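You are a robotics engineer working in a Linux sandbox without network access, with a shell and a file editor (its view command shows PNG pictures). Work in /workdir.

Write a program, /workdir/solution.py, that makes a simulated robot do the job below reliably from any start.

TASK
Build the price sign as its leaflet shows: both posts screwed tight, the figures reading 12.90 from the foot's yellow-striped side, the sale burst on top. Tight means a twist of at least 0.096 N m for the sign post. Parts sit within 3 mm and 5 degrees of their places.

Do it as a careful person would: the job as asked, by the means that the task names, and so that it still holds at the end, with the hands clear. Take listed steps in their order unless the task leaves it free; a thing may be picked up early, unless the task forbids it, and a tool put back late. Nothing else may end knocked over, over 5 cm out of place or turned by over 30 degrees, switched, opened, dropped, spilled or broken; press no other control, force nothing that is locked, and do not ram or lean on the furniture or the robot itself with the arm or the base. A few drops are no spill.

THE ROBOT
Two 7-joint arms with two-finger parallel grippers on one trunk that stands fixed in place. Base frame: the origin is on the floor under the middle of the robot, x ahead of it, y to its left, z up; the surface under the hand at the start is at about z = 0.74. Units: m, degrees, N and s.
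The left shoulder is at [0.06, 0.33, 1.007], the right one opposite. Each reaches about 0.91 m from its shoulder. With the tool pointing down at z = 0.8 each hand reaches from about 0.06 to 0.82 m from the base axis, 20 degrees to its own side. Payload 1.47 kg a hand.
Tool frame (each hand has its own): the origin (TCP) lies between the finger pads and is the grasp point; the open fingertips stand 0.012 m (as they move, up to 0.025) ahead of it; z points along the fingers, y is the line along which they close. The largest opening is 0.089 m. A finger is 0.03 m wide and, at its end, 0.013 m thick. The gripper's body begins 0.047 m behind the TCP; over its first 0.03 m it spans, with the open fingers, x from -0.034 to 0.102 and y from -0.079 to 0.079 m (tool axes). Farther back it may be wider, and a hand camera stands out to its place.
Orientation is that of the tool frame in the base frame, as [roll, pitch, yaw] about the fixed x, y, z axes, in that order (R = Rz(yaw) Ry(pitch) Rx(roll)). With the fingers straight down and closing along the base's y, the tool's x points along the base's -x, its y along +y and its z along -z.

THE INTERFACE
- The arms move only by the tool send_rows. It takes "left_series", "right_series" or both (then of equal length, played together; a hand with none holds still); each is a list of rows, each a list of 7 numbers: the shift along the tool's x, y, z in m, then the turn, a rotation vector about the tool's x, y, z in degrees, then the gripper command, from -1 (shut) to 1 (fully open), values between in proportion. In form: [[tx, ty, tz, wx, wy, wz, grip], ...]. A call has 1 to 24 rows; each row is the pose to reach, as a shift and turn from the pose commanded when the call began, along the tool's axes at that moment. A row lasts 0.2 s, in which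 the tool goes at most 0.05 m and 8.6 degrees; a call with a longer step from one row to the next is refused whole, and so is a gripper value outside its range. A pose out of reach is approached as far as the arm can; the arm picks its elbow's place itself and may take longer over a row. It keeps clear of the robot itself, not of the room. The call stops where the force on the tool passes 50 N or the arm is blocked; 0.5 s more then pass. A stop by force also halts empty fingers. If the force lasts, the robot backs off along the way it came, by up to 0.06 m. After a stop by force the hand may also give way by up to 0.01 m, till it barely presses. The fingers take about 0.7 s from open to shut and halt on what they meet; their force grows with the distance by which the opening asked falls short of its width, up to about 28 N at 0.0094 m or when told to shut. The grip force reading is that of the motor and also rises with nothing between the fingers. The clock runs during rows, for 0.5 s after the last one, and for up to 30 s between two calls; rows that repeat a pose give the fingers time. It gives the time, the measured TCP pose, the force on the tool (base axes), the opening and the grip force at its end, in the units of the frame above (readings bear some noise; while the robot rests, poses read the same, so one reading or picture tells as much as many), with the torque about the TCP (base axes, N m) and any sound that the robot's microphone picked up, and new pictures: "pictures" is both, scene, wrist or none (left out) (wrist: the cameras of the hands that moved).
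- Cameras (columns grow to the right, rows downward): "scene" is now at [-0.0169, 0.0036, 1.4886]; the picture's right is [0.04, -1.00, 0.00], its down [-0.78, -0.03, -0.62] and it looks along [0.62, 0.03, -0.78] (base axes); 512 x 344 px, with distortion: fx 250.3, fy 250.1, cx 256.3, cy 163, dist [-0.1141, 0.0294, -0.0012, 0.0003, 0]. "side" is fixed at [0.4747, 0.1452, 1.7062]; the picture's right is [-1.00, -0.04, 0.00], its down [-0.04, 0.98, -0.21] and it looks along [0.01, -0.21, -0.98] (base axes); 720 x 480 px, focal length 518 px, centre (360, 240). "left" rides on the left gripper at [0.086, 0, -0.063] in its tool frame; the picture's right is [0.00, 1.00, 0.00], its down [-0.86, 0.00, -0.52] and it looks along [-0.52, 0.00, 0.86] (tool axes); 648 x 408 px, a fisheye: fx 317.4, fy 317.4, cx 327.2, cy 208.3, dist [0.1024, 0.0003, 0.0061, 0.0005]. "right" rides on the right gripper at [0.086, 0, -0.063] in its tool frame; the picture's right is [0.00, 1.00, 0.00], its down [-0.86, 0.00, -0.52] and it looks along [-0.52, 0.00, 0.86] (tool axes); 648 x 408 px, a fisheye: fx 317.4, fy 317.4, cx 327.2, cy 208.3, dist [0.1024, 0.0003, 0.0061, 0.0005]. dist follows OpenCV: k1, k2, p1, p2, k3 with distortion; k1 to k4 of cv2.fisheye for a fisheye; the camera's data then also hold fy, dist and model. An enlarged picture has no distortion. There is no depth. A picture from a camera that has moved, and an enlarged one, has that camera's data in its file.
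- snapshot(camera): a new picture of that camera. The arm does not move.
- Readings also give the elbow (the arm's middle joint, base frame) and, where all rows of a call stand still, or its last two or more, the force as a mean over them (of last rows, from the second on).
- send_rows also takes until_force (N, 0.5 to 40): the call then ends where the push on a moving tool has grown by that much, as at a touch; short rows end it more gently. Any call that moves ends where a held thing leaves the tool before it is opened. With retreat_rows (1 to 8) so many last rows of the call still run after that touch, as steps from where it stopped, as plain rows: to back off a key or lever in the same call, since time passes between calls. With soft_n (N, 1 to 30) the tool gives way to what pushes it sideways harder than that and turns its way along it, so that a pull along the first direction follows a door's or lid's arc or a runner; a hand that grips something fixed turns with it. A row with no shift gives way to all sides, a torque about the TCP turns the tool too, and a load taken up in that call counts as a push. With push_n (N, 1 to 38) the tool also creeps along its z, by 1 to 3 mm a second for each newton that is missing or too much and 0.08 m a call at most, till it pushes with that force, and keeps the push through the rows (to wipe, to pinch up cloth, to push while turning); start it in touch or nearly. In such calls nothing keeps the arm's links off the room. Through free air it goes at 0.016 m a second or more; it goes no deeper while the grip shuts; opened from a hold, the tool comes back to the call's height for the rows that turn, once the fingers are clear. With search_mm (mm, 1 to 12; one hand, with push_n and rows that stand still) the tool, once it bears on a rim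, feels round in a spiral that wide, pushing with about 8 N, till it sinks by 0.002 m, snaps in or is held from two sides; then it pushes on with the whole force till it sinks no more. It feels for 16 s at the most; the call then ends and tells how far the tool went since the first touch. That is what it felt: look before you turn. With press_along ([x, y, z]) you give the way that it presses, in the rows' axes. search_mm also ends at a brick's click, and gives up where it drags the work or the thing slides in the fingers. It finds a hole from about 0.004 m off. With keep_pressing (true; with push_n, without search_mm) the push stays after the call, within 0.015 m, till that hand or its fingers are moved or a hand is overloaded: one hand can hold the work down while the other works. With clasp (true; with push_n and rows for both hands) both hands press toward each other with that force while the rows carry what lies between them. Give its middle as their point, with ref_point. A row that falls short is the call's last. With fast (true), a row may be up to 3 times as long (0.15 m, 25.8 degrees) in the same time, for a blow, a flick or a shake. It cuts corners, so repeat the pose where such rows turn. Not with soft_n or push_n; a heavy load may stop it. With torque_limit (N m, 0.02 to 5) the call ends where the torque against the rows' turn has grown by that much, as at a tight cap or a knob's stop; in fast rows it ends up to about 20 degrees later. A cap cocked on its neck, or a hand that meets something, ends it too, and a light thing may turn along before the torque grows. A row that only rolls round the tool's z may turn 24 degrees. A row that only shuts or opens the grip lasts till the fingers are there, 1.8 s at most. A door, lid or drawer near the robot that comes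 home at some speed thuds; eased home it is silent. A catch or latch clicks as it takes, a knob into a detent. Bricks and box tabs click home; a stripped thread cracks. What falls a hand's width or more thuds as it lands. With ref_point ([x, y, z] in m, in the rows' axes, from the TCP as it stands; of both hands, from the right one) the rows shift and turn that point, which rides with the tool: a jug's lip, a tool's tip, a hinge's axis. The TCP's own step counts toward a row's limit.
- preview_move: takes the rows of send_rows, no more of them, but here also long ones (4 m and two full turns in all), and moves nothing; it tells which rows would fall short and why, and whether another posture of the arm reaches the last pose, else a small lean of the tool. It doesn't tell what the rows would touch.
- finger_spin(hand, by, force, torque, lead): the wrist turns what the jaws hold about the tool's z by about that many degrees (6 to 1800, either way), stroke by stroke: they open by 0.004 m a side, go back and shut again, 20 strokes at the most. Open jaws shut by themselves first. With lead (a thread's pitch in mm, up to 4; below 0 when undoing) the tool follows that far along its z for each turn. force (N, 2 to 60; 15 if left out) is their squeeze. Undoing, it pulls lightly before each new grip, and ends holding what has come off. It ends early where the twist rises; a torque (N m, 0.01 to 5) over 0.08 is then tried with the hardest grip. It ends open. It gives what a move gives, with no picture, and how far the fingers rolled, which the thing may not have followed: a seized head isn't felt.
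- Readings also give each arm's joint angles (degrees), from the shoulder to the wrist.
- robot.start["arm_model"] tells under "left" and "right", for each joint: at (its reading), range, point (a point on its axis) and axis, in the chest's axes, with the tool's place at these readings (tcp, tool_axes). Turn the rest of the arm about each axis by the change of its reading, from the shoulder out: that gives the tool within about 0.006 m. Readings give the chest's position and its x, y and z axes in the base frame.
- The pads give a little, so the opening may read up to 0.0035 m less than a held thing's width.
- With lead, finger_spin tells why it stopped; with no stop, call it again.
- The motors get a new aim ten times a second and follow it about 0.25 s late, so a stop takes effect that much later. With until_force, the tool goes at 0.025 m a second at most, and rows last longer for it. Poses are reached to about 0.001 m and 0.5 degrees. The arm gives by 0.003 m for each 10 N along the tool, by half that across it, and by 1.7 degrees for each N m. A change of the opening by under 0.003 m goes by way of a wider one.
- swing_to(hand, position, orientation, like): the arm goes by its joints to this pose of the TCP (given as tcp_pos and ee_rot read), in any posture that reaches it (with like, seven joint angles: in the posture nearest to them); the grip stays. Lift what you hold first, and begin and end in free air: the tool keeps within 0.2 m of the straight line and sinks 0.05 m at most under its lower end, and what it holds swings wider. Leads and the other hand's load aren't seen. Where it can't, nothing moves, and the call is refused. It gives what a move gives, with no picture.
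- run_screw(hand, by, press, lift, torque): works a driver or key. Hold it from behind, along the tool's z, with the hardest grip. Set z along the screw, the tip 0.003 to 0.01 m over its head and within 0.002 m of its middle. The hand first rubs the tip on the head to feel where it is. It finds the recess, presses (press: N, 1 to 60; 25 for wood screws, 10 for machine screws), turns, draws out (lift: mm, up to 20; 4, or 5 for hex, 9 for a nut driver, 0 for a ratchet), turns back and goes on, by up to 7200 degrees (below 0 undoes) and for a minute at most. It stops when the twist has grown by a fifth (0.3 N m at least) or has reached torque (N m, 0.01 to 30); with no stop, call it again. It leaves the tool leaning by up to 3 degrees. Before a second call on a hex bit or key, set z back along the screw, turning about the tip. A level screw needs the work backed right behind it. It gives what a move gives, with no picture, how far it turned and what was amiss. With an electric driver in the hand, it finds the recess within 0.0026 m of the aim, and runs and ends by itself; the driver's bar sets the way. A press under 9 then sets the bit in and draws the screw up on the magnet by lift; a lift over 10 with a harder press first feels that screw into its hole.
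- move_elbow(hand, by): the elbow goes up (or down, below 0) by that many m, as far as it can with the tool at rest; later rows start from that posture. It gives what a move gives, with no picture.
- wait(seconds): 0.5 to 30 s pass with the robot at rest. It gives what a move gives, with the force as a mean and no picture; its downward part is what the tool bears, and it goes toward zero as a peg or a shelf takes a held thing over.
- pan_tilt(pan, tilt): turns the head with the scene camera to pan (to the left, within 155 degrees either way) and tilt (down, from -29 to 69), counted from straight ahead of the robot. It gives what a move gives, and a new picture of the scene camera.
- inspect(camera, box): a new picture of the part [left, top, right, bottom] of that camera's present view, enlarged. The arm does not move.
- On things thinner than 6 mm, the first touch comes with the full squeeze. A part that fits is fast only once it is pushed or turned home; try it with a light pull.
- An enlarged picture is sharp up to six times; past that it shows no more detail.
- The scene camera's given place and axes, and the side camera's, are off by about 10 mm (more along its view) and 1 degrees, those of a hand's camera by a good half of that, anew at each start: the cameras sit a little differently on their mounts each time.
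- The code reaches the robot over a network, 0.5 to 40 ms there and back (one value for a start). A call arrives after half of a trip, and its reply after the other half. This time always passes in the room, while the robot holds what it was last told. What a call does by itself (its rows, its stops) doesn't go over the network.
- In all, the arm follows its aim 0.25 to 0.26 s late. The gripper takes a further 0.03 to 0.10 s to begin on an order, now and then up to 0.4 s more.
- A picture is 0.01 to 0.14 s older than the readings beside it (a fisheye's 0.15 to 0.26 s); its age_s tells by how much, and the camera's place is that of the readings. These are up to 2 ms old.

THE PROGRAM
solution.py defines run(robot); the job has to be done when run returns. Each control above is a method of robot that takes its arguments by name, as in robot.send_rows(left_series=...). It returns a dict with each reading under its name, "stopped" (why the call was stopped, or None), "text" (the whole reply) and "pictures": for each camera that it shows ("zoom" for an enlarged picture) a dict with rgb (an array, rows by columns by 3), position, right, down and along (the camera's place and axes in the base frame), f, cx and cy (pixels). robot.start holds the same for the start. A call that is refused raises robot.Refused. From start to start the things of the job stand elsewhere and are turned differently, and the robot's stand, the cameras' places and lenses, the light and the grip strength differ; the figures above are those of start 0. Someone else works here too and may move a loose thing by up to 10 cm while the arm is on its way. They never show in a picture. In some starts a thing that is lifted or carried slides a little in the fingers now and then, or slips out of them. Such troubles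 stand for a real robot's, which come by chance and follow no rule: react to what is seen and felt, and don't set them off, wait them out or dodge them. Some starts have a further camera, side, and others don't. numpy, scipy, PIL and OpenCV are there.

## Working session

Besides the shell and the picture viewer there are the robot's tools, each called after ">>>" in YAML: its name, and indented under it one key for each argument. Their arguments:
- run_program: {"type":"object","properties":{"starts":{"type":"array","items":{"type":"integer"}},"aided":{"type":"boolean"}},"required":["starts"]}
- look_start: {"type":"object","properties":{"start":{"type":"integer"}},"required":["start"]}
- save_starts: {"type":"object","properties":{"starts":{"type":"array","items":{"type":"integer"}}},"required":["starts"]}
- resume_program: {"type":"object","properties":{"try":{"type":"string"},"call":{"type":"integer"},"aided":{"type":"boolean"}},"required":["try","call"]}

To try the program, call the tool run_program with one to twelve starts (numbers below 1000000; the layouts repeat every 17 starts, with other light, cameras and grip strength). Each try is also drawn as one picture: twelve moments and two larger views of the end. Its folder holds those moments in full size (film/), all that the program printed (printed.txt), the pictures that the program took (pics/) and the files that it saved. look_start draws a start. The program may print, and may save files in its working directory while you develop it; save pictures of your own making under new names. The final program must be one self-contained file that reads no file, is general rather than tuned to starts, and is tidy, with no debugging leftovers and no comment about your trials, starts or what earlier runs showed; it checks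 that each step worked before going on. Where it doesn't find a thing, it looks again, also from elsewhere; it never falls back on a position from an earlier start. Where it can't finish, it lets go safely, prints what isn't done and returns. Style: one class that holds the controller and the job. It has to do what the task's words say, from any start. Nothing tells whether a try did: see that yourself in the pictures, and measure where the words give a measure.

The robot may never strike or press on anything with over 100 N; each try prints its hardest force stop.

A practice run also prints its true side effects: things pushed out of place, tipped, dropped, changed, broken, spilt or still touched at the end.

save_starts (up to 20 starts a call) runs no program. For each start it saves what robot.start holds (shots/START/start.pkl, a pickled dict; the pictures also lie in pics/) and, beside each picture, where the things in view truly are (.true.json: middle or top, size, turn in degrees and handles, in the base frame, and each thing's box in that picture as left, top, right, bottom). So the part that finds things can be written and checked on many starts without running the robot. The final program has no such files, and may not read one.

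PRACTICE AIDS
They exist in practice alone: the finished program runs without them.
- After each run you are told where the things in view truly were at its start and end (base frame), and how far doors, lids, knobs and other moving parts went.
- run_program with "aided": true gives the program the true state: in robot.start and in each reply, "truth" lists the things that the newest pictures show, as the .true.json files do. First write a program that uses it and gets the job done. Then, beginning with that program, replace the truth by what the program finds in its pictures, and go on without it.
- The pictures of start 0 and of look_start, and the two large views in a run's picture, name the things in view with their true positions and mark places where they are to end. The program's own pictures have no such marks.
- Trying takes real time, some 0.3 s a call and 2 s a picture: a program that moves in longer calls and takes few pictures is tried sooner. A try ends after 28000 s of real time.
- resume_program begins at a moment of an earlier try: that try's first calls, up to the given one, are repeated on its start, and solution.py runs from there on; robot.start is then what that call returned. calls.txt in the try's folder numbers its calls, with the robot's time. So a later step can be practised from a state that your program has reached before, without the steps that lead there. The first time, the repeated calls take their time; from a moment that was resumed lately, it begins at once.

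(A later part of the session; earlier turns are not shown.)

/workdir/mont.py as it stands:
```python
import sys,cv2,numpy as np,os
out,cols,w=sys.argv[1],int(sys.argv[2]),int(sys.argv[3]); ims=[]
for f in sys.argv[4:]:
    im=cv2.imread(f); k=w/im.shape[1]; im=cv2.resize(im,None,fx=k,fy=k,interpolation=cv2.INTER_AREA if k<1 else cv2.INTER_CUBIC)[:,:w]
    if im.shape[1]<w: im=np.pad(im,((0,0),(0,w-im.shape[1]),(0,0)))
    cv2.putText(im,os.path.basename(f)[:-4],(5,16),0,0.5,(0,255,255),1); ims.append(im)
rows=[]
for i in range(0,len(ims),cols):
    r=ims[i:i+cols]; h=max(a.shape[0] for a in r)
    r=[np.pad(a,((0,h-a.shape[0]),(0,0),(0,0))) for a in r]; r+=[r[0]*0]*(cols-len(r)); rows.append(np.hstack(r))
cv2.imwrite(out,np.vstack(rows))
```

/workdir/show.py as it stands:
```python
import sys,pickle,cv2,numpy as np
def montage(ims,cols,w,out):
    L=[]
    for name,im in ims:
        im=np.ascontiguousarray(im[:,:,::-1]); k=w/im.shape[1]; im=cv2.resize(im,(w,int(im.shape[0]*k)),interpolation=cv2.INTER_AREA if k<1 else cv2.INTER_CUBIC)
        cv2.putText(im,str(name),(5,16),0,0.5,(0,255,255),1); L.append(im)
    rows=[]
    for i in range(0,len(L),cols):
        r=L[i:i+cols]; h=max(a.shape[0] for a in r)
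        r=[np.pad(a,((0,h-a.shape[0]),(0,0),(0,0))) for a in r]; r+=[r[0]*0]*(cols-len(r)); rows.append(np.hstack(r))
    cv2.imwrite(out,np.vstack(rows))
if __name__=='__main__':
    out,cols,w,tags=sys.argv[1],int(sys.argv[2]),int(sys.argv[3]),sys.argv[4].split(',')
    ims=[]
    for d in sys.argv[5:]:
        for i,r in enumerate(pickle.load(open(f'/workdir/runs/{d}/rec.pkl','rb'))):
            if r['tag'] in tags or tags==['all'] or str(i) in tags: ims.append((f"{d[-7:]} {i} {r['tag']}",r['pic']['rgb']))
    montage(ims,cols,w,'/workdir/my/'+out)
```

>>> run_program:
  starts: [35,38,39,40,41,42,43,44,45,46,48,50]
  aided: true

```text
start 35: the program ran to its end; ended at 491 s after 243 calls; force stops 0; side effects: none; picture: runs/012_start35/film.png
truly, at the start (base frame, m): sign foot middle [0.718, 0.163, 0.754], turned -55.0 degrees; figure rail middle [0.605, 0.07, 0.759], turned 151.0 degrees; figure one tile middle [0.554, -0.007, 0.776], turned -45.0 degrees; figure two tile middle [0.696, -0.149, 0.776], turned -45.0 degrees; figure nine tile middle [0.506, 0.04, 0.776], turned -45.0 degrees; figure zero tile middle [0.601, -0.054, 0.776], turned -45.0 degrees; sale burst middle [0.855, -0.029, 0.812], turned -45.0 degrees; sign post middle [0.542, 0.21, 0.789], turned -45.0 degrees; sign post middle [0.599, 0.267, 0.789], turned -45.0 degrees; figure five tile middle [0.459, 0.088, 0.776], turned -45.0 degrees; figure seven tile middle [0.648, -0.102, 0.776], turned -45.0 degrees
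truly, at the end (base frame, m): sign foot middle [0.654, 0.113, 0.754], turned -9.0 degrees; figure rail middle [0.625, -0.015, 0.751], turned -52.0 degrees; figure one tile middle [0.183, 0.056, 0.048], turned 164.0 degrees; figure two tile middle [0.666, 0.147, 0.759], turned -132.0 degrees; figure nine tile middle [0.655, 0.095, 0.759], turned -128.0 degrees; figure zero tile middle [0.74, -0.02, 0.742], turned 26.0 degrees; sale burst middle [0.855, -0.029, 0.812], turned -45.0 degrees; sign post middle [0.595, 0.122, 0.799], turned -149.0 degrees; sign post middle [0.714, 0.104, 0.799], turned -153.0 degrees; figure five tile middle [0.459, 0.088, 0.776], turned -45.0 degrees; figure seven tile middle [0.648, -0.102, 0.776], turned -45.0 degrees; price sign leaflet middle [0.899, 0.268, 0.873], turned -42.0 degrees
truly, parts that move: pink tray left inner wall turns from 90 (shut) to 0 (open) degrees: 0 at the start, 0 to 0 on the way, 0 at the end; pink tray left wall top turns from 90 (shut) to 0 (open) degrees: 0 at the start, 0 to 0 on the way, 0 at the end; pink tray left front ear turns from 90 (shut) to 0 (open) degrees: 0 at the start, 0 to 0 on the way, 0 at the end; pink tray left outer wall turns from 90 (shut) to 0 (open) degrees: 0 at the start, 0 to 0 on the way, 0 at the end; pink tray left back ear turns from 90 (shut) to 0 (open) degrees: 0 at the start, 0 to 0 on the way, 0 at the end
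unfinished burst

start 38: the program ran to its end; ended at 570 s after 278 calls; force stops 0; side effects: none; picture: runs/012_start38/film.png
truly, at the start (base frame, m): sign foot middle [0.709, 0.167, 0.754], turned -37.0 degrees; figure rail middle [0.699, -0.025, 0.759], turned -67.0 degrees; figure one tile middle [0.554, -0.007, 0.776], turned -45.0 degrees; figure two tile middle [0.696, -0.149, 0.776], turned -45.0 degrees; figure nine tile middle [0.506, 0.04, 0.776], turned -45.0 degrees; figure zero tile middle [0.601, -0.054, 0.776], turned -45.0 degrees; sale burst middle [0.855, -0.029, 0.812], turned -45.0 degrees; sign post middle [0.542, 0.21, 0.789], turned -45.0 degrees; sign post middle [0.599, 0.267, 0.789], turned -45.0 degrees; figure five tile middle [0.459, 0.088, 0.776], turned -45.0 degrees; figure seven tile middle [0.648, -0.102, 0.776], turned -45.0 degrees
truly, at the end (base frame, m): sign foot middle [0.658, 0.102, 0.754], turned 9.0 degrees; figure rail middle [0.659, 0.102, 0.847], turned 9.0 degrees; figure one tile middle [0.582, 0.09, 0.87], turned 9.0 degrees; figure two tile middle [0.625, 0.097, 0.87], turned 9.0 degrees; figure nine tile middle [0.692, 0.106, 0.87], turned 9.0 degrees; figure zero tile middle [0.742, 0.114, 0.871], turned 10.0 degrees; sale burst middle [0.658, 0.104, 0.907], turned 9.0 degrees; sign post middle [0.599, 0.093, 0.799], turned -131.0 degrees; sign post middle [0.718, 0.111, 0.799], turned 17.0 degrees
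truly, parts that move: pink tray left inner wall turns from 90 (shut) to 0 (open) degrees: 0 at the start, 0 to 0 on the way, 0 at the end; pink tray left wall top turns from 90 (shut) to 0 (open) degrees: 0 at the start, 0 to 0 on the way, 0 at the end; pink tray left outer wall turns from 90 (shut) to 0 (open) degrees: 0 at the start, 0 to 0 on the way, 0 at the end; pink tray left back ear turns from 90 (shut) to 0 (open) degrees: 0 at the start, 0 to 0 on the way, 0 at the end; pink tray left front ear turns from 90 (shut) to 0 (open) degrees: 0 at the start, 0 to 0 on the way, 0 at the end

start 39: the program ran to its end; ended at 35 s after 27 calls; force stops 0; side effects: none; picture: runs/012_start39/film.png
truly, at the start (base frame, m): sign foot middle [0.633, 0.057, 0.754], turned 105.0 degrees; figure rail middle [0.537, -0.015, 0.759], turned 136.0 degrees; figure one tile middle [0.483, -0.078, 0.776], turned -45.0 degrees; figure two tile middle [0.625, -0.22, 0.776], turned -45.0 degrees; figure nine tile middle [0.436, -0.03, 0.776], turned -45.0 degrees; figure zero tile middle [0.53, -0.125, 0.776], turned -45.0 degrees; sale burst middle [0.784, -0.099, 0.812], turned -45.0 degrees; sign post middle [0.472, 0.139, 0.789], turned -45.0 degrees; sign post middle [0.528, 0.196, 0.789], turned -45.0 degrees; figure seven tile middle [0.578, -0.172, 0.776], turned -45.0 degrees; figure five tile middle [0.388, 0.017, 0.776], turned -45.0 degrees
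truly, at the end (base frame, m): sign foot middle [0.633, 0.057, 0.754], turned 105.0 degrees; figure rail middle [0.537, -0.015, 0.759], turned 136.0 degrees; figure one tile middle [0.483, -0.078, 0.776], turned -45.0 degrees; figure two tile middle [0.625, -0.22, 0.776], turned -45.0 degrees; figure nine tile middle [0.436, -0.03, 0.776], turned -45.0 degrees; figure zero tile middle [0.53, -0.125, 0.776], turned -45.0 degrees; sale burst middle [0.784, -0.099, 0.812], turned -45.0 degrees; sign post middle [0.515, 0.105, 0.753], turned 15.0 degrees; sign post middle [0.528, 0.196, 0.789], turned -45.0 degrees
truly, parts that move: pink tray left inner wall turns from 90 (shut) to 0 (open) degrees: 0 at the start, 0 to 0 on the way, 0 at the end; pink tray left wall top turns from 90 (shut) to 0 (open) degrees: 0 at the start, 0 to 0 on the way, 0 at the end; pink tray left back ear turns from 90 (shut) to 0 (open) degrees: 0 at the start, 0 to 0 on the way, 0 at the end; pink tray left outer wall turns from 90 (shut) to 0 (open) degrees: 0 at the start, 0 to 0 on the way, 0 at the end
unfinished lost post

start 40: the program ran to its end; ended at 444 s after 234 calls; force stops 0; side effects: none; picture: runs/012_start40/film.png
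truly, at the start (base frame, m): sign foot middle [0.641, 0.114, 0.754], turned 104.0 degrees; figure rail middle [0.393, 0.205, 0.759], turned 51.0 degrees; figure one tile middle [0.518, 0.028, 0.776], turned -45.0 degrees; figure two tile middle [0.661, -0.114, 0.776], turned -45.0 degrees; figure nine tile middle [0.471, 0.076, 0.776], turned -45.0 degrees; figure zero tile middle [0.566, -0.019, 0.776], turned -45.0 degrees; sale burst middle [0.82, 0.007, 0.812], turned -45.0 degrees; sign post middle [0.507, 0.245, 0.789], turned -45.0 degrees; sign post middle [0.564, 0.302, 0.789], turned -45.0 degrees; figure five tile middle [0.424, 0.123, 0.776], turned -45.0 degrees; figure seven tile middle [0.613, -0.066, 0.776], turned -45.0 degrees
truly, at the end (base frame, m): sign foot middle [0.641, 0.114, 0.754], turned 104.0 degrees; figure rail middle [0.641, 0.114, 0.847], turned 104.0 degrees; figure one tile middle [0.66, 0.038, 0.87], turned 104.0 degrees; figure two tile middle [0.649, 0.081, 0.87], turned 104.0 degrees; figure nine tile middle [0.633, 0.147, 0.87], turned 104.0 degrees; figure zero tile middle [0.623, 0.19, 0.87], turned 104.0 degrees; sale burst middle [0.639, 0.114, 0.907], turned -76.0 degrees; sign post middle [0.656, 0.056, 0.799], turned -39.0 degrees; sign post middle [0.627, 0.172, 0.799], turned -39.0 degrees; figure five tile middle [0.424, 0.123, 0.776], turned -45.0 degrees
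truly, parts that move: pink tray left inner wall turns from 90 (shut) to 0 (open) degrees: 0 at the start, 0 to 0 on the way, 0 at the end; pink tray left wall top turns from 90 (shut) to 0 (open) degrees: 0 at the start, 0 to 0 on the way, 0 at the end; pink tray left outer wall turns from 90 (shut) to 0 (open) degrees: 0 at the start, 0 to 0 on the way, 0 at the end; pink tray left back ear turns from 90 (shut) to 0 (open) degrees: 0 at the start, 0 to 0 on the way, 0 at the end; pink tray left front ear turns from 90 (shut) to 0 (open) degrees: 0 at the start, 0 to 0 on the way, 0 at the end

start 41: the program ran to its end; ended at 478 s after 236 calls; force stops 0; side effects: none; picture: runs/012_start41/film.png
truly, at the start (base frame, m): sign foot middle [0.676, 0.051, 0.754], turned -60.0 degrees; figure rail middle [0.551, -0.017, 0.759], turned -57.0 degrees; figure one tile middle [0.483, -0.078, 0.776], turned -45.0 degrees; figure two tile middle [0.625, -0.22, 0.776], turned -45.0 degrees; figure nine tile middle [0.436, -0.03, 0.776], turned -45.0 degrees; figure zero tile middle [0.53, -0.125, 0.776], turned -45.0 degrees; sale burst middle [0.784, -0.099, 0.812], turned -45.0 degrees; sign post middle [0.472, 0.139, 0.789], turned -45.0 degrees; sign post middle [0.528, 0.196, 0.789], turned -45.0 degrees; figure seven tile middle [0.578, -0.172, 0.776], turned -45.0 degrees; figure five tile middle [0.388, 0.017, 0.776], turned -45.0 degrees
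truly, at the end (base frame, m): sign foot middle [0.637, 0.09, 0.754], turned -55.0 degrees; figure rail middle [0.637, 0.09, 0.847], turned -55.0 degrees; figure one tile middle [0.591, 0.153, 0.87], turned -55.0 degrees; figure two tile middle [0.616, 0.117, 0.87], turned -55.0 degrees; figure nine tile middle [0.656, 0.062, 0.87], turned -55.0 degrees; figure zero tile middle [0.681, 0.026, 0.87], turned -55.0 degrees; sale burst middle [0.637, 0.09, 0.907], turned -55.0 degrees; sign post middle [0.603, 0.139, 0.799], turned 159.0 degrees; sign post middle [0.672, 0.041, 0.799], turned 162.0 degrees
truly, parts that move: pink tray left inner wall turns from 90 (shut) to 0 (open) degrees: 0 at the start, 0 to 0 on the way, 0 at the end; pink tray left wall top turns from 90 (shut) to 0 (open) degrees: 0 at the start, 0 to 0 on the way, 0 at the end; pink tray left back ear turns from 90 (shut) to 0 (open) degrees: 0 at the start, 0 to 0 on the way, 0 at the end; pink tray left outer wall turns from 90 (shut) to 0 (open) degrees: 0 at the start, 0 to 0 on the way, 0 at the end; pink tray left front ear turns from 90 (shut) to 0 (open) degrees: 0 at the start, 0 to 0 on the way, 0 at the end

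start 42: the program ran to its end; ended at 462 s after 244 calls; force stops 0; side effects: none; picture: runs/012_start42/film.png
truly, at the start (base frame, m): sign foot middle [0.654, 0.106, 0.754], turned -41.0 degrees; figure rail middle [0.767, -0.195, 0.759], turned -134.0 degrees; figure one tile middle [0.518, -0.042, 0.776], turned -45.0 degrees; figure two tile middle [0.661, -0.184, 0.776], turned -45.0 degrees; figure nine tile middle [0.471, 0.005, 0.776], turned -45.0 degrees; figure zero tile middle [0.566, -0.09, 0.776], turned -45.0 degrees; sale burst middle [0.82, -0.064, 0.812], turned -45.0 degrees; sign post middle [0.507, 0.175, 0.789], turned -45.0 degrees; sign post middle [0.564, 0.231, 0.789], turned -45.0 degrees; figure seven tile middle [0.613, -0.137, 0.776], turned -45.0 degrees; figure five tile middle [0.424, 0.052, 0.776], turned -45.0 degrees
truly, at the end (base frame, m): sign foot middle [0.655, 0.106, 0.754], turned -41.0 degrees; figure rail middle [0.655, 0.105, 0.847], turned -41.0 degrees; figure one tile middle [0.595, 0.156, 0.87], turned -41.0 degrees; figure two tile middle [0.629, 0.127, 0.87], turned -41.0 degrees; figure nine tile middle [0.68, 0.083, 0.87], turned -41.0 degrees; figure zero tile middle [0.714, 0.054, 0.87], turned -41.0 degrees; sale burst middle [0.656, 0.106, 0.907], turned -41.0 degrees; sign post middle [0.609, 0.145, 0.799], turned 177.0 degrees; sign post middle [0.7, 0.067, 0.799], turned 26.0 degrees
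truly, parts that move: pink tray left inner wall turns from 90 (shut) to 0 (open) degrees: 0 at the start, 0 to 0 on the way, 0 at the end; pink tray left wall top turns from 90 (shut) to 0 (open) degrees: 0 at the start, 0 to 0 on the way, 0 at the end; pink tray left back ear turns from 90 (shut) to 0 (open) degrees: 0 at the start, 0 to 0 on the way, 0 at the end; pink tray left outer wall turns from 90 (shut) to 0 (open) degrees: 0 at the start, 0 to 0 on the way, 0 at the end; pink tray left front ear turns from 90 (shut) to 0 (open) degrees: 0 at the start, 0 to 0 on the way, 0 at the end

start 43: the program ran to its end; ended at 34 s after 30 calls; force stops 0; side effects: none; picture: runs/012_start43/film.png
truly, at the start (base frame, m): sign foot middle [0.52, 0.064, 0.754], turned 54.0 degrees; figure rail middle [0.708, -0.154, 0.759], turned -41.0 degrees; figure one tile middle [0.483, -0.078, 0.776], turned -45.0 degrees; figure two tile middle [0.625, -0.22, 0.776], turned -45.0 degrees; figure nine tile middle [0.436, -0.03, 0.776], turned -45.0 degrees; figure zero tile middle [0.53, -0.125, 0.776], turned -45.0 degrees; sale burst middle [0.784, -0.099, 0.812], turned -45.0 degrees; sign post middle [0.472, 0.139, 0.789], turned -45.0 degrees; sign post middle [0.528, 0.196, 0.789], turned -45.0 degrees; figure five tile middle [0.388, 0.017, 0.776], turned -45.0 degrees; figure seven tile middle [0.578, -0.172, 0.776], turned -45.0 degrees; price sign leaflet middle [0.753, 0.186, 0.873], turned -52.0 degrees
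truly, at the end (base frame, m): sign foot middle [0.52, 0.064, 0.754], turned 54.0 degrees; figure rail middle [0.708, -0.154, 0.759], turned -41.0 degrees; figure one tile middle [0.483, -0.078, 0.776], turned -45.0 degrees; figure two tile middle [0.625, -0.22, 0.776], turned -45.0 degrees; figure nine tile middle [0.436, -0.03, 0.776], turned -45.0 degrees; figure zero tile middle [0.53, -0.125, 0.776], turned -45.0 degrees; sale burst middle [0.784, -0.099, 0.812], turned -45.0 degrees; sign post middle [0.5, 0.084, 0.767], turned -9.0 degrees; sign post middle [0.528, 0.196, 0.789], turned -45.0 degrees
unfinished lost post

start 44: the program ran to its end; ended at 459 s after 227 calls; force stops 0; side effects: none; picture: runs/012_start44/film.png
truly, at the start (base frame, m): sign foot middle [0.646, 0.058, 0.754], turned -39.0 degrees; figure rail middle [0.615, -0.12, 0.759], turned -65.0 degrees; figure one tile middle [0.448, -0.113, 0.776], turned -45.0 degrees; figure two tile middle [0.59, -0.255, 0.776], turned -45.0 degrees; figure nine tile middle [0.4, -0.066, 0.776], turned -45.0 degrees; figure zero tile middle [0.495, -0.16, 0.776], turned -45.0 degrees; sale burst middle [0.749, -0.135, 0.812], turned -45.0 degrees; sign post middle [0.436, 0.104, 0.789], turned -45.0 degrees; sign post middle [0.493, 0.161, 0.789], turned -45.0 degrees; figure seven tile middle [0.542, -0.208, 0.776], turned -45.0 degrees; figure five tile middle [0.353, -0.018, 0.776], turned -45.0 degrees; price sign leaflet middle [0.778, 0.17, 0.873], turned -45.0 degrees
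truly, at the end (base frame, m): sign foot middle [0.616, 0.058, 0.754], turned -27.0 degrees; figure rail middle [0.615, 0.058, 0.847], turned -27.0 degrees; figure one tile middle [0.546, 0.093, 0.87], turned -27.0 degrees; figure two tile middle [0.584, 0.072, 0.87], turned -27.0 degrees; figure nine tile middle [0.645, 0.041, 0.87], turned -27.0 degrees; figure zero tile middle [0.684, 0.02, 0.87], turned -27.0 degrees; sale burst middle [0.615, 0.058, 0.907], turned -27.0 degrees; sign post middle [0.562, 0.085, 0.799], turned -177.0 degrees; sign post middle [0.669, 0.03, 0.799], turned -171.0 degrees; figure seven tile middle [0.542, -0.208, 0.776], turned -45.0 degrees
truly, parts that move: pink tray left inner wall turns from 90 (shut) to 0 (open) degrees: 0 at the start, 0 to 0 on the way, 0 at the end; pink tray left back ear turns from 90 (shut) to 0 (open) degrees: 0 at the start, 0 to 0 on the way, 0 at the end; pink tray left wall top turns from 90 (shut) to 0 (open) degrees: 0 at the start, 0 to 0 on the way, 0 at the end; pink tray left outer wall turns from 90 (shut) to 0 (open) degrees: 0 at the start, 0 to 0 on the way, 0 at the end; pink tray left front ear turns from 90 (shut) to 0 (open) degrees: 0 at the start, 0 to 0 on the way, 0 at the end

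start 45: the program ran to its end; ended at 108 s after 66 calls; force stops 0; side effects: none; picture: runs/012_start45/film.png
truly, at the start (base frame, m): sign foot middle [0.689, 0.127, 0.754], turned 142.0 degrees; figure rail middle [0.645, 0.013, 0.759], turned 125.0 degrees; figure one tile middle [0.518, -0.042, 0.776], turned -45.0 degrees; figure two tile middle [0.661, -0.184, 0.776], turned -45.0 degrees; figure nine tile middle [0.471, 0.005, 0.776], turned -45.0 degrees; figure zero tile middle [0.566, -0.09, 0.776], turned -45.0 degrees; sale burst middle [0.82, -0.064, 0.812], turned -45.0 degrees; sign post middle [0.507, 0.175, 0.789], turned -45.0 degrees; sign post middle [0.564, 0.231, 0.789], turned -45.0 degrees; figure five tile middle [0.424, 0.052, 0.776], turned -45.0 degrees; figure seven tile middle [0.613, -0.137, 0.776], turned -45.0 degrees
truly, at the end (base frame, m): sign foot middle [0.638, 0.111, 0.754], turned 110.0 degrees; figure rail middle [0.511, 0.089, 0.759], turned -45.0 degrees; figure one tile middle [0.518, -0.042, 0.776], turned -45.0 degrees; figure two tile middle [0.661, -0.184, 0.776], turned -45.0 degrees; figure nine tile middle [0.471, 0.005, 0.776], turned -45.0 degrees; figure zero tile middle [0.566, -0.09, 0.776], turned -45.0 degrees; sale burst middle [0.82, -0.064, 0.812], turned -45.0 degrees; sign post middle [0.658, 0.055, 0.802], turned -49.0 degrees; sign post middle [0.564, 0.231, 0.789], turned -45.0 degrees; figure five tile middle [0.424, 0.052, 0.776], turned -45.0 degrees; price sign leaflet middle [0.818, 0.273, 0.873], turned -42.0 degrees; figure seven tile middle [0.613, -0.137, 0.776], turned -45.0 degrees
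truly, parts that move: pink tray left inner wall turns from 90 (shut) to 0 (open) degrees: 0 at the start, 0 to 0 on the way, 0 at the end; pink tray left wall top turns from 90 (shut) to 0 (open) degrees: 0 at the start, 0 to 0 on the way, 0 at the end; pink tray left back ear turns from 90 (shut) to 0 (open) degrees: 0 at the start, 0 to 0 on the way, 0 at the end; pink tray left outer wall turns from 90 (shut) to 0 (open) degrees: 0 at the start, 0 to 0 on the way, 0 at the end
unfinished lost post

start 46: the program crashed; ended at 255 s after 86 calls; force stops 0; side effects: sg rail is still touched; picture: runs/012_start46/film.png
truly, at the start (base frame, m): sign foot middle [0.628, 0.076, 0.754], turned 165.0 degrees; figure rail middle [0.76, -0.141, 0.759], turned -73.0 degrees; figure one tile middle [0.518, -0.042, 0.776], turned -45.0 degrees; figure two tile middle [0.661, -0.184, 0.776], turned -45.0 degrees; figure nine tile middle [0.471, 0.005, 0.776], turned -45.0 degrees; figure zero tile middle [0.566, -0.09, 0.776], turned -45.0 degrees; sale burst middle [0.82, -0.064, 0.812], turned -45.0 degrees; sign post middle [0.507, 0.175, 0.789], turned -45.0 degrees; sign post middle [0.564, 0.231, 0.789], turned -45.0 degrees; figure seven tile middle [0.613, -0.137, 0.776], turned -45.0 degrees; figure five tile middle [0.424, 0.052, 0.776], turned -45.0 degrees
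truly, at the end (base frame, m): sign foot middle [0.627, 0.076, 0.754], turned 165.0 degrees; figure rail middle [0.739, -0.148, 0.905], turned -73.0 degrees; figure one tile middle [0.518, -0.042, 0.776], turned -45.0 degrees; figure two tile middle [0.661, -0.184, 0.776], turned -45.0 degrees; figure nine tile middle [0.471, 0.005, 0.776], turned -45.0 degrees; figure zero tile middle [0.566, -0.09, 0.776], turned -45.0 degrees; sale burst middle [0.82, -0.064, 0.812], turned -45.0 degrees; sign post middle [0.685, 0.06, 0.799], turned 23.0 degrees; sign post middle [0.57, 0.092, 0.799], turned 21.0 degrees; figure seven tile middle [0.613, -0.137, 0.776], turned -45.0 degrees; pink tray left inner wall middle [0.871, -0.281, 0.741], turned to 0.0 degrees (shut 90.0, open 0.0); pink tray left wall top middle [0.889, -0.299, 0.741], turned to 0.0 degrees (shut 90.0, open 0.0); pink tray left outer wall middle [0.907, -0.317, 0.741], turned to 0.0 degrees (shut 90.0, open 0.0); pink tray left front ear middle [0.848, -0.375, 0.741], turned to 0.0 degrees (shut 90.0, open 0.0); pink tray left back ear middle [0.965, -0.258, 0.741], turned to 0.0 degrees (shut 90.0, open 0.0); swab box middle [1.051, -0.207, 0.758], turned 49.0 degrees
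truly, parts that move: pink tray left inner wall turns from 90 (shut) to 0 (open) degrees: 0 at the start, 0 to 0 on the way, 0 at the end; pink tray left wall top turns from 90 (shut) to 0 (open) degrees: 0 at the start, 0 to 0 on the way, 0 at the end; pink tray left back ear turns from 90 (shut) to 0 (open) degrees: 0 at the start, 0 to 0 on the way, 0 at the end; pink tray left outer wall turns from 90 (shut) to 0 (open) degrees: 0 at the start, 0 to 0 on the way, 0 at the end; pink tray left front ear turns from 90 (shut) to 0 (open) degrees: 0 at the start, 0 to 0 on the way, 0 at the end
Traceback (most recent call last):
  File "solution.py", line 3, in run
    def run(robot): Aid(robot).build()
                    ~~~~~~~~~~~~~~~~^^
  File "/workdir/aid.py", line 121, in build
    for part in s.posts+[s.rail]+order+[s.burst]: s.fit(part)
                                                  ~~~~~^^^^^^
  File "/workdir/aid.py", line 92, in fit
    s.travel(shift(z=up)@goal()); s.settle(shift(z=up)@goal()); s.state('hover'); s.zoom('hover',apply(s.tool(),(0,0,.05)),190); s.tell('hover',part)
    ~~~~~~~~^^^^^^^^^^^^^^^^^^^^
  File "/workdir/ctl.py", line 93, in travel
    self.swing(raised(goal, rises[1]))
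    ~~~~~~~~~~^^^^^^^^^^^^^^^^^^^^^^^^
  File "/workdir/ctl.py", line 65, in swing
    stopped = self.call("swing_to", hand=self.hand, position=goal[:3, 3].tolist(),
              ~~~~~~~~~^^^^^^^^^^^^^^^^^^^^^^^^^^^^^^^^^^^^^^^^^^^^^^^^^^^^^^^^^^^
  File "/workdir/aid.py", line 15, in call
    r=super().call(name,**a)
  File "/workdir/ctl.py", line 22, in call
    reply = getattr(self.robot, name)(**arguments)
Refused: it found no way there; nothing moved

start 48: the program ran to its end; ended at 455 s after 236 calls; force stops 0; side effects: none; picture: runs/012_start48/film.png
truly, at the start (base frame, m): sign foot middle [0.662, 0.082, 0.754], turned -18.0 degrees; figure rail middle [0.644, -0.07, 0.759], turned 138.0 degrees; figure one tile middle [0.518, -0.042, 0.776], turned -45.0 degrees; figure two tile middle [0.661, -0.184, 0.776], turned -45.0 degrees; figure nine tile middle [0.471, 0.005, 0.776], turned -45.0 degrees; figure zero tile middle [0.566, -0.09, 0.776], turned -45.0 degrees; sale burst middle [0.82, -0.064, 0.812], turned -45.0 degrees; sign post middle [0.507, 0.175, 0.789], turned -45.0 degrees; sign post middle [0.564, 0.231, 0.789], turned -45.0 degrees; figure five tile middle [0.424, 0.052, 0.776], turned -45.0 degrees; figure seven tile middle [0.613, -0.137, 0.776], turned -45.0 degrees
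truly, at the end (base frame, m): sign foot middle [0.625, 0.08, 0.754], turned -10.0 degrees; figure rail middle [0.626, 0.079, 0.847], turned 170.0 degrees; figure one tile middle [0.549, 0.092, 0.87], turned -10.0 degrees; figure two tile middle [0.592, 0.083, 0.87], turned -10.0 degrees; figure nine tile middle [0.659, 0.072, 0.87], turned -10.0 degrees; figure zero tile middle [0.703, 0.065, 0.87], turned -10.0 degrees; sale burst middle [0.626, 0.081, 0.907], turned -10.0 degrees; sign post middle [0.566, 0.09, 0.799], turned -151.0 degrees; sign post middle [0.685, 0.07, 0.799], turned -156.0 degrees
truly, parts that move: pink tray left inner wall turns from 90 (shut) to 0 (open) degrees: 0 at the start, 0 to 0 on the way, 0 at the end; pink tray left wall top turns from 90 (shut) to 0 (open) degrees: 0 at the start, 0 to 0 on the way, 0 at the end; pink tray left back ear turns from 90 (shut) to 0 (open) degrees: 0 at the start, 0 to 0 on the way, 0 at the end; pink tray left outer wall turns from 90 (shut) to 0 (open) degrees: 0 at the start, 0 to 0 on the way, 0 at the end; pink tray left front ear turns from 90 (shut) to 0 (open) degrees: 0 at the start, 0 to 0 on the way, 0 at the end

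start 50: the program ran to its end; ended at 501 s after 260 calls; force stops 0; side effects: none; picture: runs/012_start50/film.png
truly, at the start (base frame, m): sign foot middle [0.712, 0.024, 0.754], turned -35.0 degrees; figure rail middle [0.632, -0.061, 0.759], turned -53.0 degrees; figure one tile middle [0.518, -0.113, 0.776], turned -45.0 degrees; figure two tile middle [0.66, -0.255, 0.776], turned -45.0 degrees; figure nine tile middle [0.471, -0.066, 0.776], turned -45.0 degrees; figure zero tile middle [0.566, -0.16, 0.776], turned -45.0 degrees; sale burst middle [0.82, -0.135, 0.812], turned -45.0 degrees; sign post middle [0.507, 0.104, 0.789], turned -45.0 degrees; sign post middle [0.564, 0.161, 0.789], turned -45.0 degrees; figure five tile middle [0.424, -0.018, 0.776], turned -45.0 degrees; figure seven tile middle [0.613, -0.208, 0.776], turned -45.0 degrees
truly, at the end (base frame, m): sign foot middle [0.612, -0.007, 0.754], turned 0.0 degrees; figure rail middle [0.612, -0.007, 0.847], turned -180.0 degrees; figure one tile middle [0.534, -0.008, 0.87], turned 0.0 degrees; figure two tile middle [0.578, -0.009, 0.87], turned 0.0 degrees; figure nine tile middle [0.646, -0.009, 0.87], turned 0.0 degrees; figure zero tile middle [0.69, -0.009, 0.87], turned 0.0 degrees; sale burst middle [0.612, -0.006, 0.907], turned 0.0 degrees; sign post middle [0.552, -0.007, 0.799], turned -146.0 degrees; sign post middle [0.672, -0.007, 0.799], turned 7.0 degrees
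truly, parts that move: pink tray left inner wall turns from 90 (shut) to 0 (open) degrees: 0 at the start, 0 to 0 on the way, 0 at the end; pink tray left wall top turns from 90 (shut) to 0 (open) degrees: 0 at the start, 0 to 0 on the way, 0 at the end; pink tray left outer wall turns from 90 (shut) to 0 (open) degrees: 0 at the start, 0 to 0 on the way, 0 at the end; pink tray left back ear turns from 90 (shut) to 0 (open) degrees: 0 at the start, 0 to 0 on the way, 0 at the end; pink tray left front ear turns from 90 (shut) to 0 (open) degrees: 0 at the start, 0 to 0 on the way, 0 at the end
```

```bash
cd /workdir; for d in runs/012_*; do echo "== $d"; grep -h -E "<<<|MOVED|LOST|UNSEEN|sound|PULL|pulled foot|LEAFLET|left the" $d/log.txt | cut -c1-150; tail -n 2 $d/printed.txt | cut -c1-200; done
```

```text
== runs/012_start35
6 LEAFLET None
6 PULL left [-0.095 -0.095  0.   ] True 7.0 [0.648 0.115] -2
48 PULL left [-0.095 -0.095  0.   ] False 5.5 [0.648 0.115] -2
79 pulled foot [0.654, 0.113, 0.754] -8.0 0 [0.74, 0.769] off [ 6.  -1.8 -0.5] -6 <<<<<
79 MOVED foot (np.float64(0.006209626513842195), np.float64(6.326626307221706))
347 put rail [0.652, 0.11, 0.854] -11.0 6 [0.824, 0.883] off [-0.6 -0.8  0.5] 0 <<<<<
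349 after rail [0.652, 0.11, 0.854] -11.0 6 [0.824, 0.883] off [-1.5 -3.3  7.5] -2 <<<<<
390 put zero [0.74, -0.02, 0.743] 26.0 90 [0.74, 0.745] off [  21.5 -118.3 -139.6] 35 <<<<<
392 after zero [0.74, -0.02, 0.742] 26.0 90 [0.74, 0.745] off [  27.  -117.9 -128. ] 35 <<<<<
418 put nine [0.652, 0.092, 0.759] -130.0 90 [0.757, 0.762] off [-34.2 -21.6 -95.6] -121 <<<<<
420 after nine [0.652, 0.092, 0.759] -130.0 90 [0.757, 0.762] off [ -32.7  -21.1 -111. ] -121 <<<<<
456 put two [0.666, 0.147, 0.759] -132.0 90 [0.757, 0.762] off [ 40.4  34.7 -96.6] -123 <<<<<
458 after two [0.666, 0.147, 0.759] -132.0 90 [0.757, 0.762] off [  40.5   35.5 -111. ] -123 <<<<<
489 put one [0.15, 0.115, 0.112] -3.0 16 [0.081, 0.143] off [-423.3  -74.1 -755. ] 6 <<<<<
491 after one [0.183, 0.056, 0.048] 164.0 90 [0.046, 0.051] off [-377.6 -130.  -822. ] 173 <<<<<
unfinished burst
== runs/012_start38
10 LEAFLET None
10 PULL left [-0.068 -0.117  0.   ] True 6.5 [0.651 0.102] 16
52 PULL left [-0.068 -0.117  0.   ] False 5.0 [0.651 0.102] 16
79 pulled foot [0.659, 0.102, 0.754] 9.0 0 [0.74, 0.769] off [ 7.3 -2.4 -0.5] -7 <<<<<
79 MOVED foot (np.float64(0.0076354046111136815), np.float64(6.599584390027995))
372 lifted zero [0.602, -0.055, 0.811] -45.0 1 [0.783, 0.839] off [  0.4   0.5 -21.3] 0 <<<<<
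379 hover zero [0.736, 0.114, 0.881] 9.0 11 [0.85, 0.912] off [ -2.3  -0.  -20.8] 0 <<<<<
404 put zero [0.74, 0.115, 0.87] 9.0 64 [0.842, 0.899] off [  5.7  -2.3 -17.8] 1 <<<<<
406 after zero [0.74, 0.115, 0.87] 9.0 64 [0.842, 0.899] off [4.3 0.  0. ] 0 <<<<<
430 hover nine [0.692, 0.107, 0.893] 9.0 0 [0.865, 0.921] off [ 0.3 -0.6 -4.5] 0 <<<<<
437 put nine [0.691, 0.107, 0.87] 10.0 0 [0.842, 0.898] off [-0.6  0.  -4.6] 1 <<<<<
497 lifted one [0.553, -0.006, 0.807] -45.0 1 [0.778, 0.835] off [ -0.6  -0.6 -23.3] 0 <<<<<
505 hover one [0.58, 0.09, 0.873] 9.0 2 [0.845, 0.902] off [ -0.5   0.1 -24.2] 0 <<<<<
526 put one [0.582, 0.092, 0.87] 9.0 4 [0.842, 0.898] off [ -0.7   2.4 -23.3] 0 <<<<<
528 after one [0.582, 0.092, 0.87] 9.0 4 [0.842, 0.898] off [2.1 2.  0. ] 0 <<<<<
== runs/012_start39
6 LEAFLET None
22   ! swing_to ['stopped (right hand): the held thing left the tool; the commanded pose is now the measured one']
30 hover post [0.515, 0.105, 0.753] 15.0 97 [0.735, 0.772] off [169.7  19.6 -69.3] -120 <<<<<
30 LOST
35 lost post [0.515, 0.105, 0.753] 15.0 97 [0.735, 0.772] off [ 54.4   6.4 -36.5] 60 <<<<<
unfinished lost post
== runs/012_start40
6 LEAFLET None
437 put burst [0.639, 0.114, 0.907] -76.0 2 [0.842, 0.971] off [-0.1 -3.4  0.2] 0 <<<<<
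== runs/012_start41
6 LEAFLET None
6 PULL left [-0.042  0.042  0.   ] False 3.2 [0.638 0.097] -54
41 pulled foot [0.639, 0.09, 0.754] -56.0 0 [0.74, 0.769] off [ 5.7 -3.4 -0.5] -2 <<<<<
41 MOVED foot (np.float64(0.006618882256290491), np.float64(1.596620123221729))
330 hover zero [0.682, 0.026, 0.892] -55.0 2 [0.864, 0.921] off [-0.   0.3 -4.8] 0 <<<<<
336 put zero [0.682, 0.026, 0.87] -54.0 3 [0.842, 0.898] off [ 0.4 -1.3 -4.9] 1 <<<<<
== runs/012_start42
6 LEAFLET None
== runs/012_start43
6 LEAFLET {'name': 'price sign leaflet', 'centre': [0.753, 0.186, 0.873], 'size': [0.42, 0.193, 0.265], 'yaw': -52.0, 'tilt': 0, 'foot_top_z': [0.74, 
26   ! send_rows ['stopped in row 1 (right hand): the held thing left the tool; the commanded pose is now the measured one']
30 hover post [0.5, 0.084, 0.767] -9.0 90 [0.754, 0.78] off [-70.4   7.9 -54.8] 87 <<<<<
30 LOST
34 lost post [0.5, 0.084, 0.767] -9.0 90 [0.754, 0.78] off [ 58.7 -19.1 -22.5] 36 <<<<<
unfinished lost post
== runs/012_start44
6 LEAFLET {'name': 'price sign leaflet', 'centre': [0.778, 0.17, 0.873], 'size': [0.42, 0.193, 0.265], 'yaw': -45.0, 'tilt': 0, 'foot_top_z': [0.74, 1
6 PULL left [-0.043 -0.012  0.   ] False 0.9 [0.61  0.059] -25
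33 pulled foot [0.616, 0.058, 0.754] -28.0 0 [0.74, 0.769] off [ 5.5  1.3 -0.5] -3 <<<<<
33 MOVED foot (np.float64(0.005663372304382107), np.float64(3.3708204045603853))
== runs/012_start45
6 LEAFLET None
6 PULL left [-0.065 -0.038  0.   ] True 4.6 [0.65  0.109] 111
46 PULL left [-0.065 -0.038  0.   ] False 3.1 [0.65  0.109] 111
81 pulled foot [0.648, 0.11, 0.754] 116.0 0 [0.74, 0.769] off [ 2.   1.2 -0.5] 5 
96 lifted post [0.508, 0.174, 0.821] -42.0 0 [0.779, 0.862] off [  0.1  -0.4 -23.7] 3 <<<<<
104 hover post [0.674, 0.056, 0.802] -39.0 0 [0.761, 0.844] off [ -1.6  -1.2 -27.2] -5 <<<<<
104 LOST
107   ! swing_to ['stopped (left hand): the held thing left the tool; the commanded pose is now the measured one']
108 lost post [0.564, 0.231, 0.789] -45.0 0 [0.748, 0.831] off [ 0.7 79.9 -0.5] 0 <<<<<
unfinished lost post
== runs/012_start46
6 LEAFLET None
252 lifted rail [0.76, -0.141, 0.816] -73.0 7 [0.795, 0.836] off [-0.1 -0.9 -0.3] 0 <<<<<
Refused: it found no way there; nothing moved
== runs/012_start48
6 LEAFLET None
6 PULL left [-0.043 -0.012  0.   ] False 2.8 [0.621 0.08 ] -9
35 pulled foot [0.625, 0.08, 0.754] -10.0 0 [0.74, 0.769] off [ 4.1  0.7 -0.5] -1 <<<<<
35 MOVED foot (np.float64(0.004199338633249663), np.float64(1.4354163246075693))
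== runs/012_start50
6 LEAFLET None
6 PULL left [-0.117 -0.068  0.   ] True 8.1 [ 0.606 -0.004] 5
48 PULL left [-0.117 -0.068  0.   ] False 6.6 [ 0.606 -0.004] 5
78 pulled foot [0.613, -0.007, 0.754] 0.0 0 [0.74, 0.769] off [ 7.  -3.4 -0.5] -5 <<<<<
78 MOVED foot (np.float64(0.007779627625480395), np.float64(4.663216574680475))
376 hover nine [0.645, -0.006, 0.892] 0.0 0 [0.864, 0.92] off [-1.   0.6 -5.1] 0 <<<<<
389 put nine [0.646, -0.007, 0.87] 0.0 0 [0.842, 0.898] off [ 0.3  1.7 -5.3] 0 <<<<<
```

```bash
cd /workdir; sed -n '/PLAN rail left.*True/,/PLAN zero/p' runs/012_start35/log.txt | cut -c1-200; echo; tail -n 12 runs/012_start39/log.txt | cut -c1-170; echo; tail -n 12 runs/012_start43/log.txt | cut -c1-170; python3 show.py a.png 4 470 scene,lifted,hover,lost 012_start39 012_start43; ls runs/012_start39/pics; python3 mont.py my/b.png 2 900 $(ls runs/012_start39/pics/*.png | tail -n 1) $(ls runs/012_start43/pics/*.png | tail -n 1)
```

```text
306 PLAN rail left 0.6 True
307 travel (0.04, 0) 0.035
317 at l [0.6868, -0.0553, 0.7857] [-179.9, -12.4, -45.1] F [0.3, 0.0, 0.4] M [0.0, 0.0, -0.03] w 0.028 0.0
318 shut l [0.6868, -0.0553, 0.7858] [-179.9, -12.4, -45.1] F [0.23, -0.14, 0.3] M [-0.01, 0.01, -0.02] w 0.0117 24.4
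320 lifted l [0.6866, -0.0556, 0.8408] [-179.9, -12.4, -45.1] F [0.8, 1.0, -0.5] M [-0.01, 0.01, -0.02] w 0.0117 25.2
320 lifted rail [0.69, -0.059, 0.814] -45.0 0 [0.795, 0.834] off [-0.8 -0.4 -0.5] 0 
320 travel (0, 0.04) 0.03
329 hover l [0.6479, 0.114, 0.8973] [-180.0, -12.4, -9.2] F [-0.5, -0.3, -0.4] M [0.03, 0.0, -0.01] w 0.0117 25.0
329 hover rail [0.653, 0.113, 0.871] -9.0 0 [0.851, 0.891] off [-0.4 -0.5 -0. ] 0 
334   ! send_rows ["stopped in row 9 (left hand): the force on the tool changed by as much as was asked; the commanded pose now lies on the row's line, as far along as the tool got"]
334 touch 13.0 l [0.6478, 0.1123, 0.8858] [179.9, -12.7, -9.2] F [-0.2, 0.6, 0.9] M [0.01, -0.07, -0.01] w 0.0117 24.8
344   ! send_rows ['the left tool went since the first touch: [-0.0028, -0.0009, -0.0059]', 'stopped in row 2 (left hand): it sank and bears again, or is held from two sides; the commanded pose is now
344 searched 6.6 l [0.6452, 0.1116, 0.8794] [-179.4, -16.3, -11.4] F [0.01, 1.1, 4.74] M [0.0, 0.02, -0.02] w 0.0117 24.6
346 pushed 6 6.6 l [0.6454, 0.1115, 0.8794] [-179.4, -16.3, -11.4] F [-1.74, 0.6, 4.32] M [0.05, 0.1, -0.02] w 0.0117 25.3
347 put rail [0.652, 0.11, 0.854] -11.0 6 [0.824, 0.883] off [-0.6 -0.8  0.5] 0 <<<<<
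349 after rail [0.652, 0.11, 0.854] -11.0 6 [0.824, 0.883] off [-1.5 -3.3  7.5] -2 <<<<<
349 PLAN zero left 0.2 True

8 travel (0, 0.04) 0.052
16 at r [0.4722, 0.1388, 0.8157] [-179.8, -0.1, 165.1] F [-0.1, 0.8, 0.3] M [0.03, 0.04, -0.01] w 0.0353 0.1
17 shut r [0.4715, 0.1392, 0.8173] [-180.0, 0.2, 165.2] F [-0.66, 0.35, 1.15] M [0.04, 0.01, 0.03] w 0.0197 27.6
19 lifted r [0.4714, 0.1389, 0.8719] [-179.9, 0.2, 165.1] F [-0.2, -0.2, -0.4] M [0.0, -0.03, -0.03] w 0.0197 28.3
19 lifted post [0.472, 0.138, 0.844] -45.0 0 [0.803, 0.886] off [ 0.5 -0.4 -0.1] 0 
19 travel (0, 0.04) 0.042
22   ! swing_to ['stopped (right hand): the held thing left the tool; the commanded pose is now the measured one']
30 hover r [0.6488, -0.0015, 0.8506] [-180.0, 0.0, -14.9] F [0.2, -0.6, 0.3] M [-0.03, -0.04, 0.02] w 0.0 23.0
30 hover post [0.515, 0.105, 0.753] 15.0 97 [0.735, 0.772] off [169.7  19.6 -69.3] -120 <<<<<
30 LOST
30 travel (0, 0) 0.052
35 lost post [0.515, 0.105, 0.753] 15.0 97 [0.735, 0.772] off [ 54.4   6.4 -36.5] 60 <<<<<

8 travel (0, 0.04) 0.052
20 at r [0.4716, 0.1388, 0.8162] [-180.0, 0.0, 164.9] F [-0.4, 0.4, 0.4] M [-0.02, 0.01, 0.02] w 0.036 0.1
21 shut r [0.4715, 0.1388, 0.816] [179.9, 0.4, 164.9] F [0.03, 0.06, -0.15] M [0.01, -0.01, 0.0] w 0.0199 27.8
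23 lifted r [0.4716, 0.1385, 0.8716] [179.9, 0.4, 164.9] F [-0.5, 0.3, -0.4] M [0.02, -0.03, -0.01] w 0.0199 27.9
23 lifted post [0.472, 0.138, 0.845] -45.0 0 [0.803, 0.887] off [ 0.4 -0.6 -0.1] 0 
23 travel (0, 0.04) 0.043
26   ! send_rows ['stopped in row 1 (right hand): the held thing left the tool; the commanded pose is now the measured one']
30 hover r [0.4844, 0.0151, 0.8483] [179.9, 0.4, 114.0] F [0.5, 1.6, -0.1] M [0.0, 0.03, -0.03] w 0.0 23.0
30 hover post [0.5, 0.084, 0.767] -9.0 90 [0.754, 0.78] off [-70.4   7.9 -54.8] 87 <<<<<
30 LOST
30 travel (0, 0) 0.055
34 lost post [0.5, 0.084, 0.767] -9.0 90 [0.754, 0.78] off [ 58.7 -19.1 -22.5] 36 <<<<<
000_left.json
000_left.png
000_right.json
000_right.png
000_scene.json
000_scene.png
000_side.json
000_side.png
005_scene.json
005_scene.png
006_zoom.json
006_zoom.png
012_zoom.json
012_zoom.png
018_zoom.json
018_zoom.png
027_zoom.json
027_zoom.png
028_zoom.json
028_zoom.png
032_zoom.json
032_zoom.png
```

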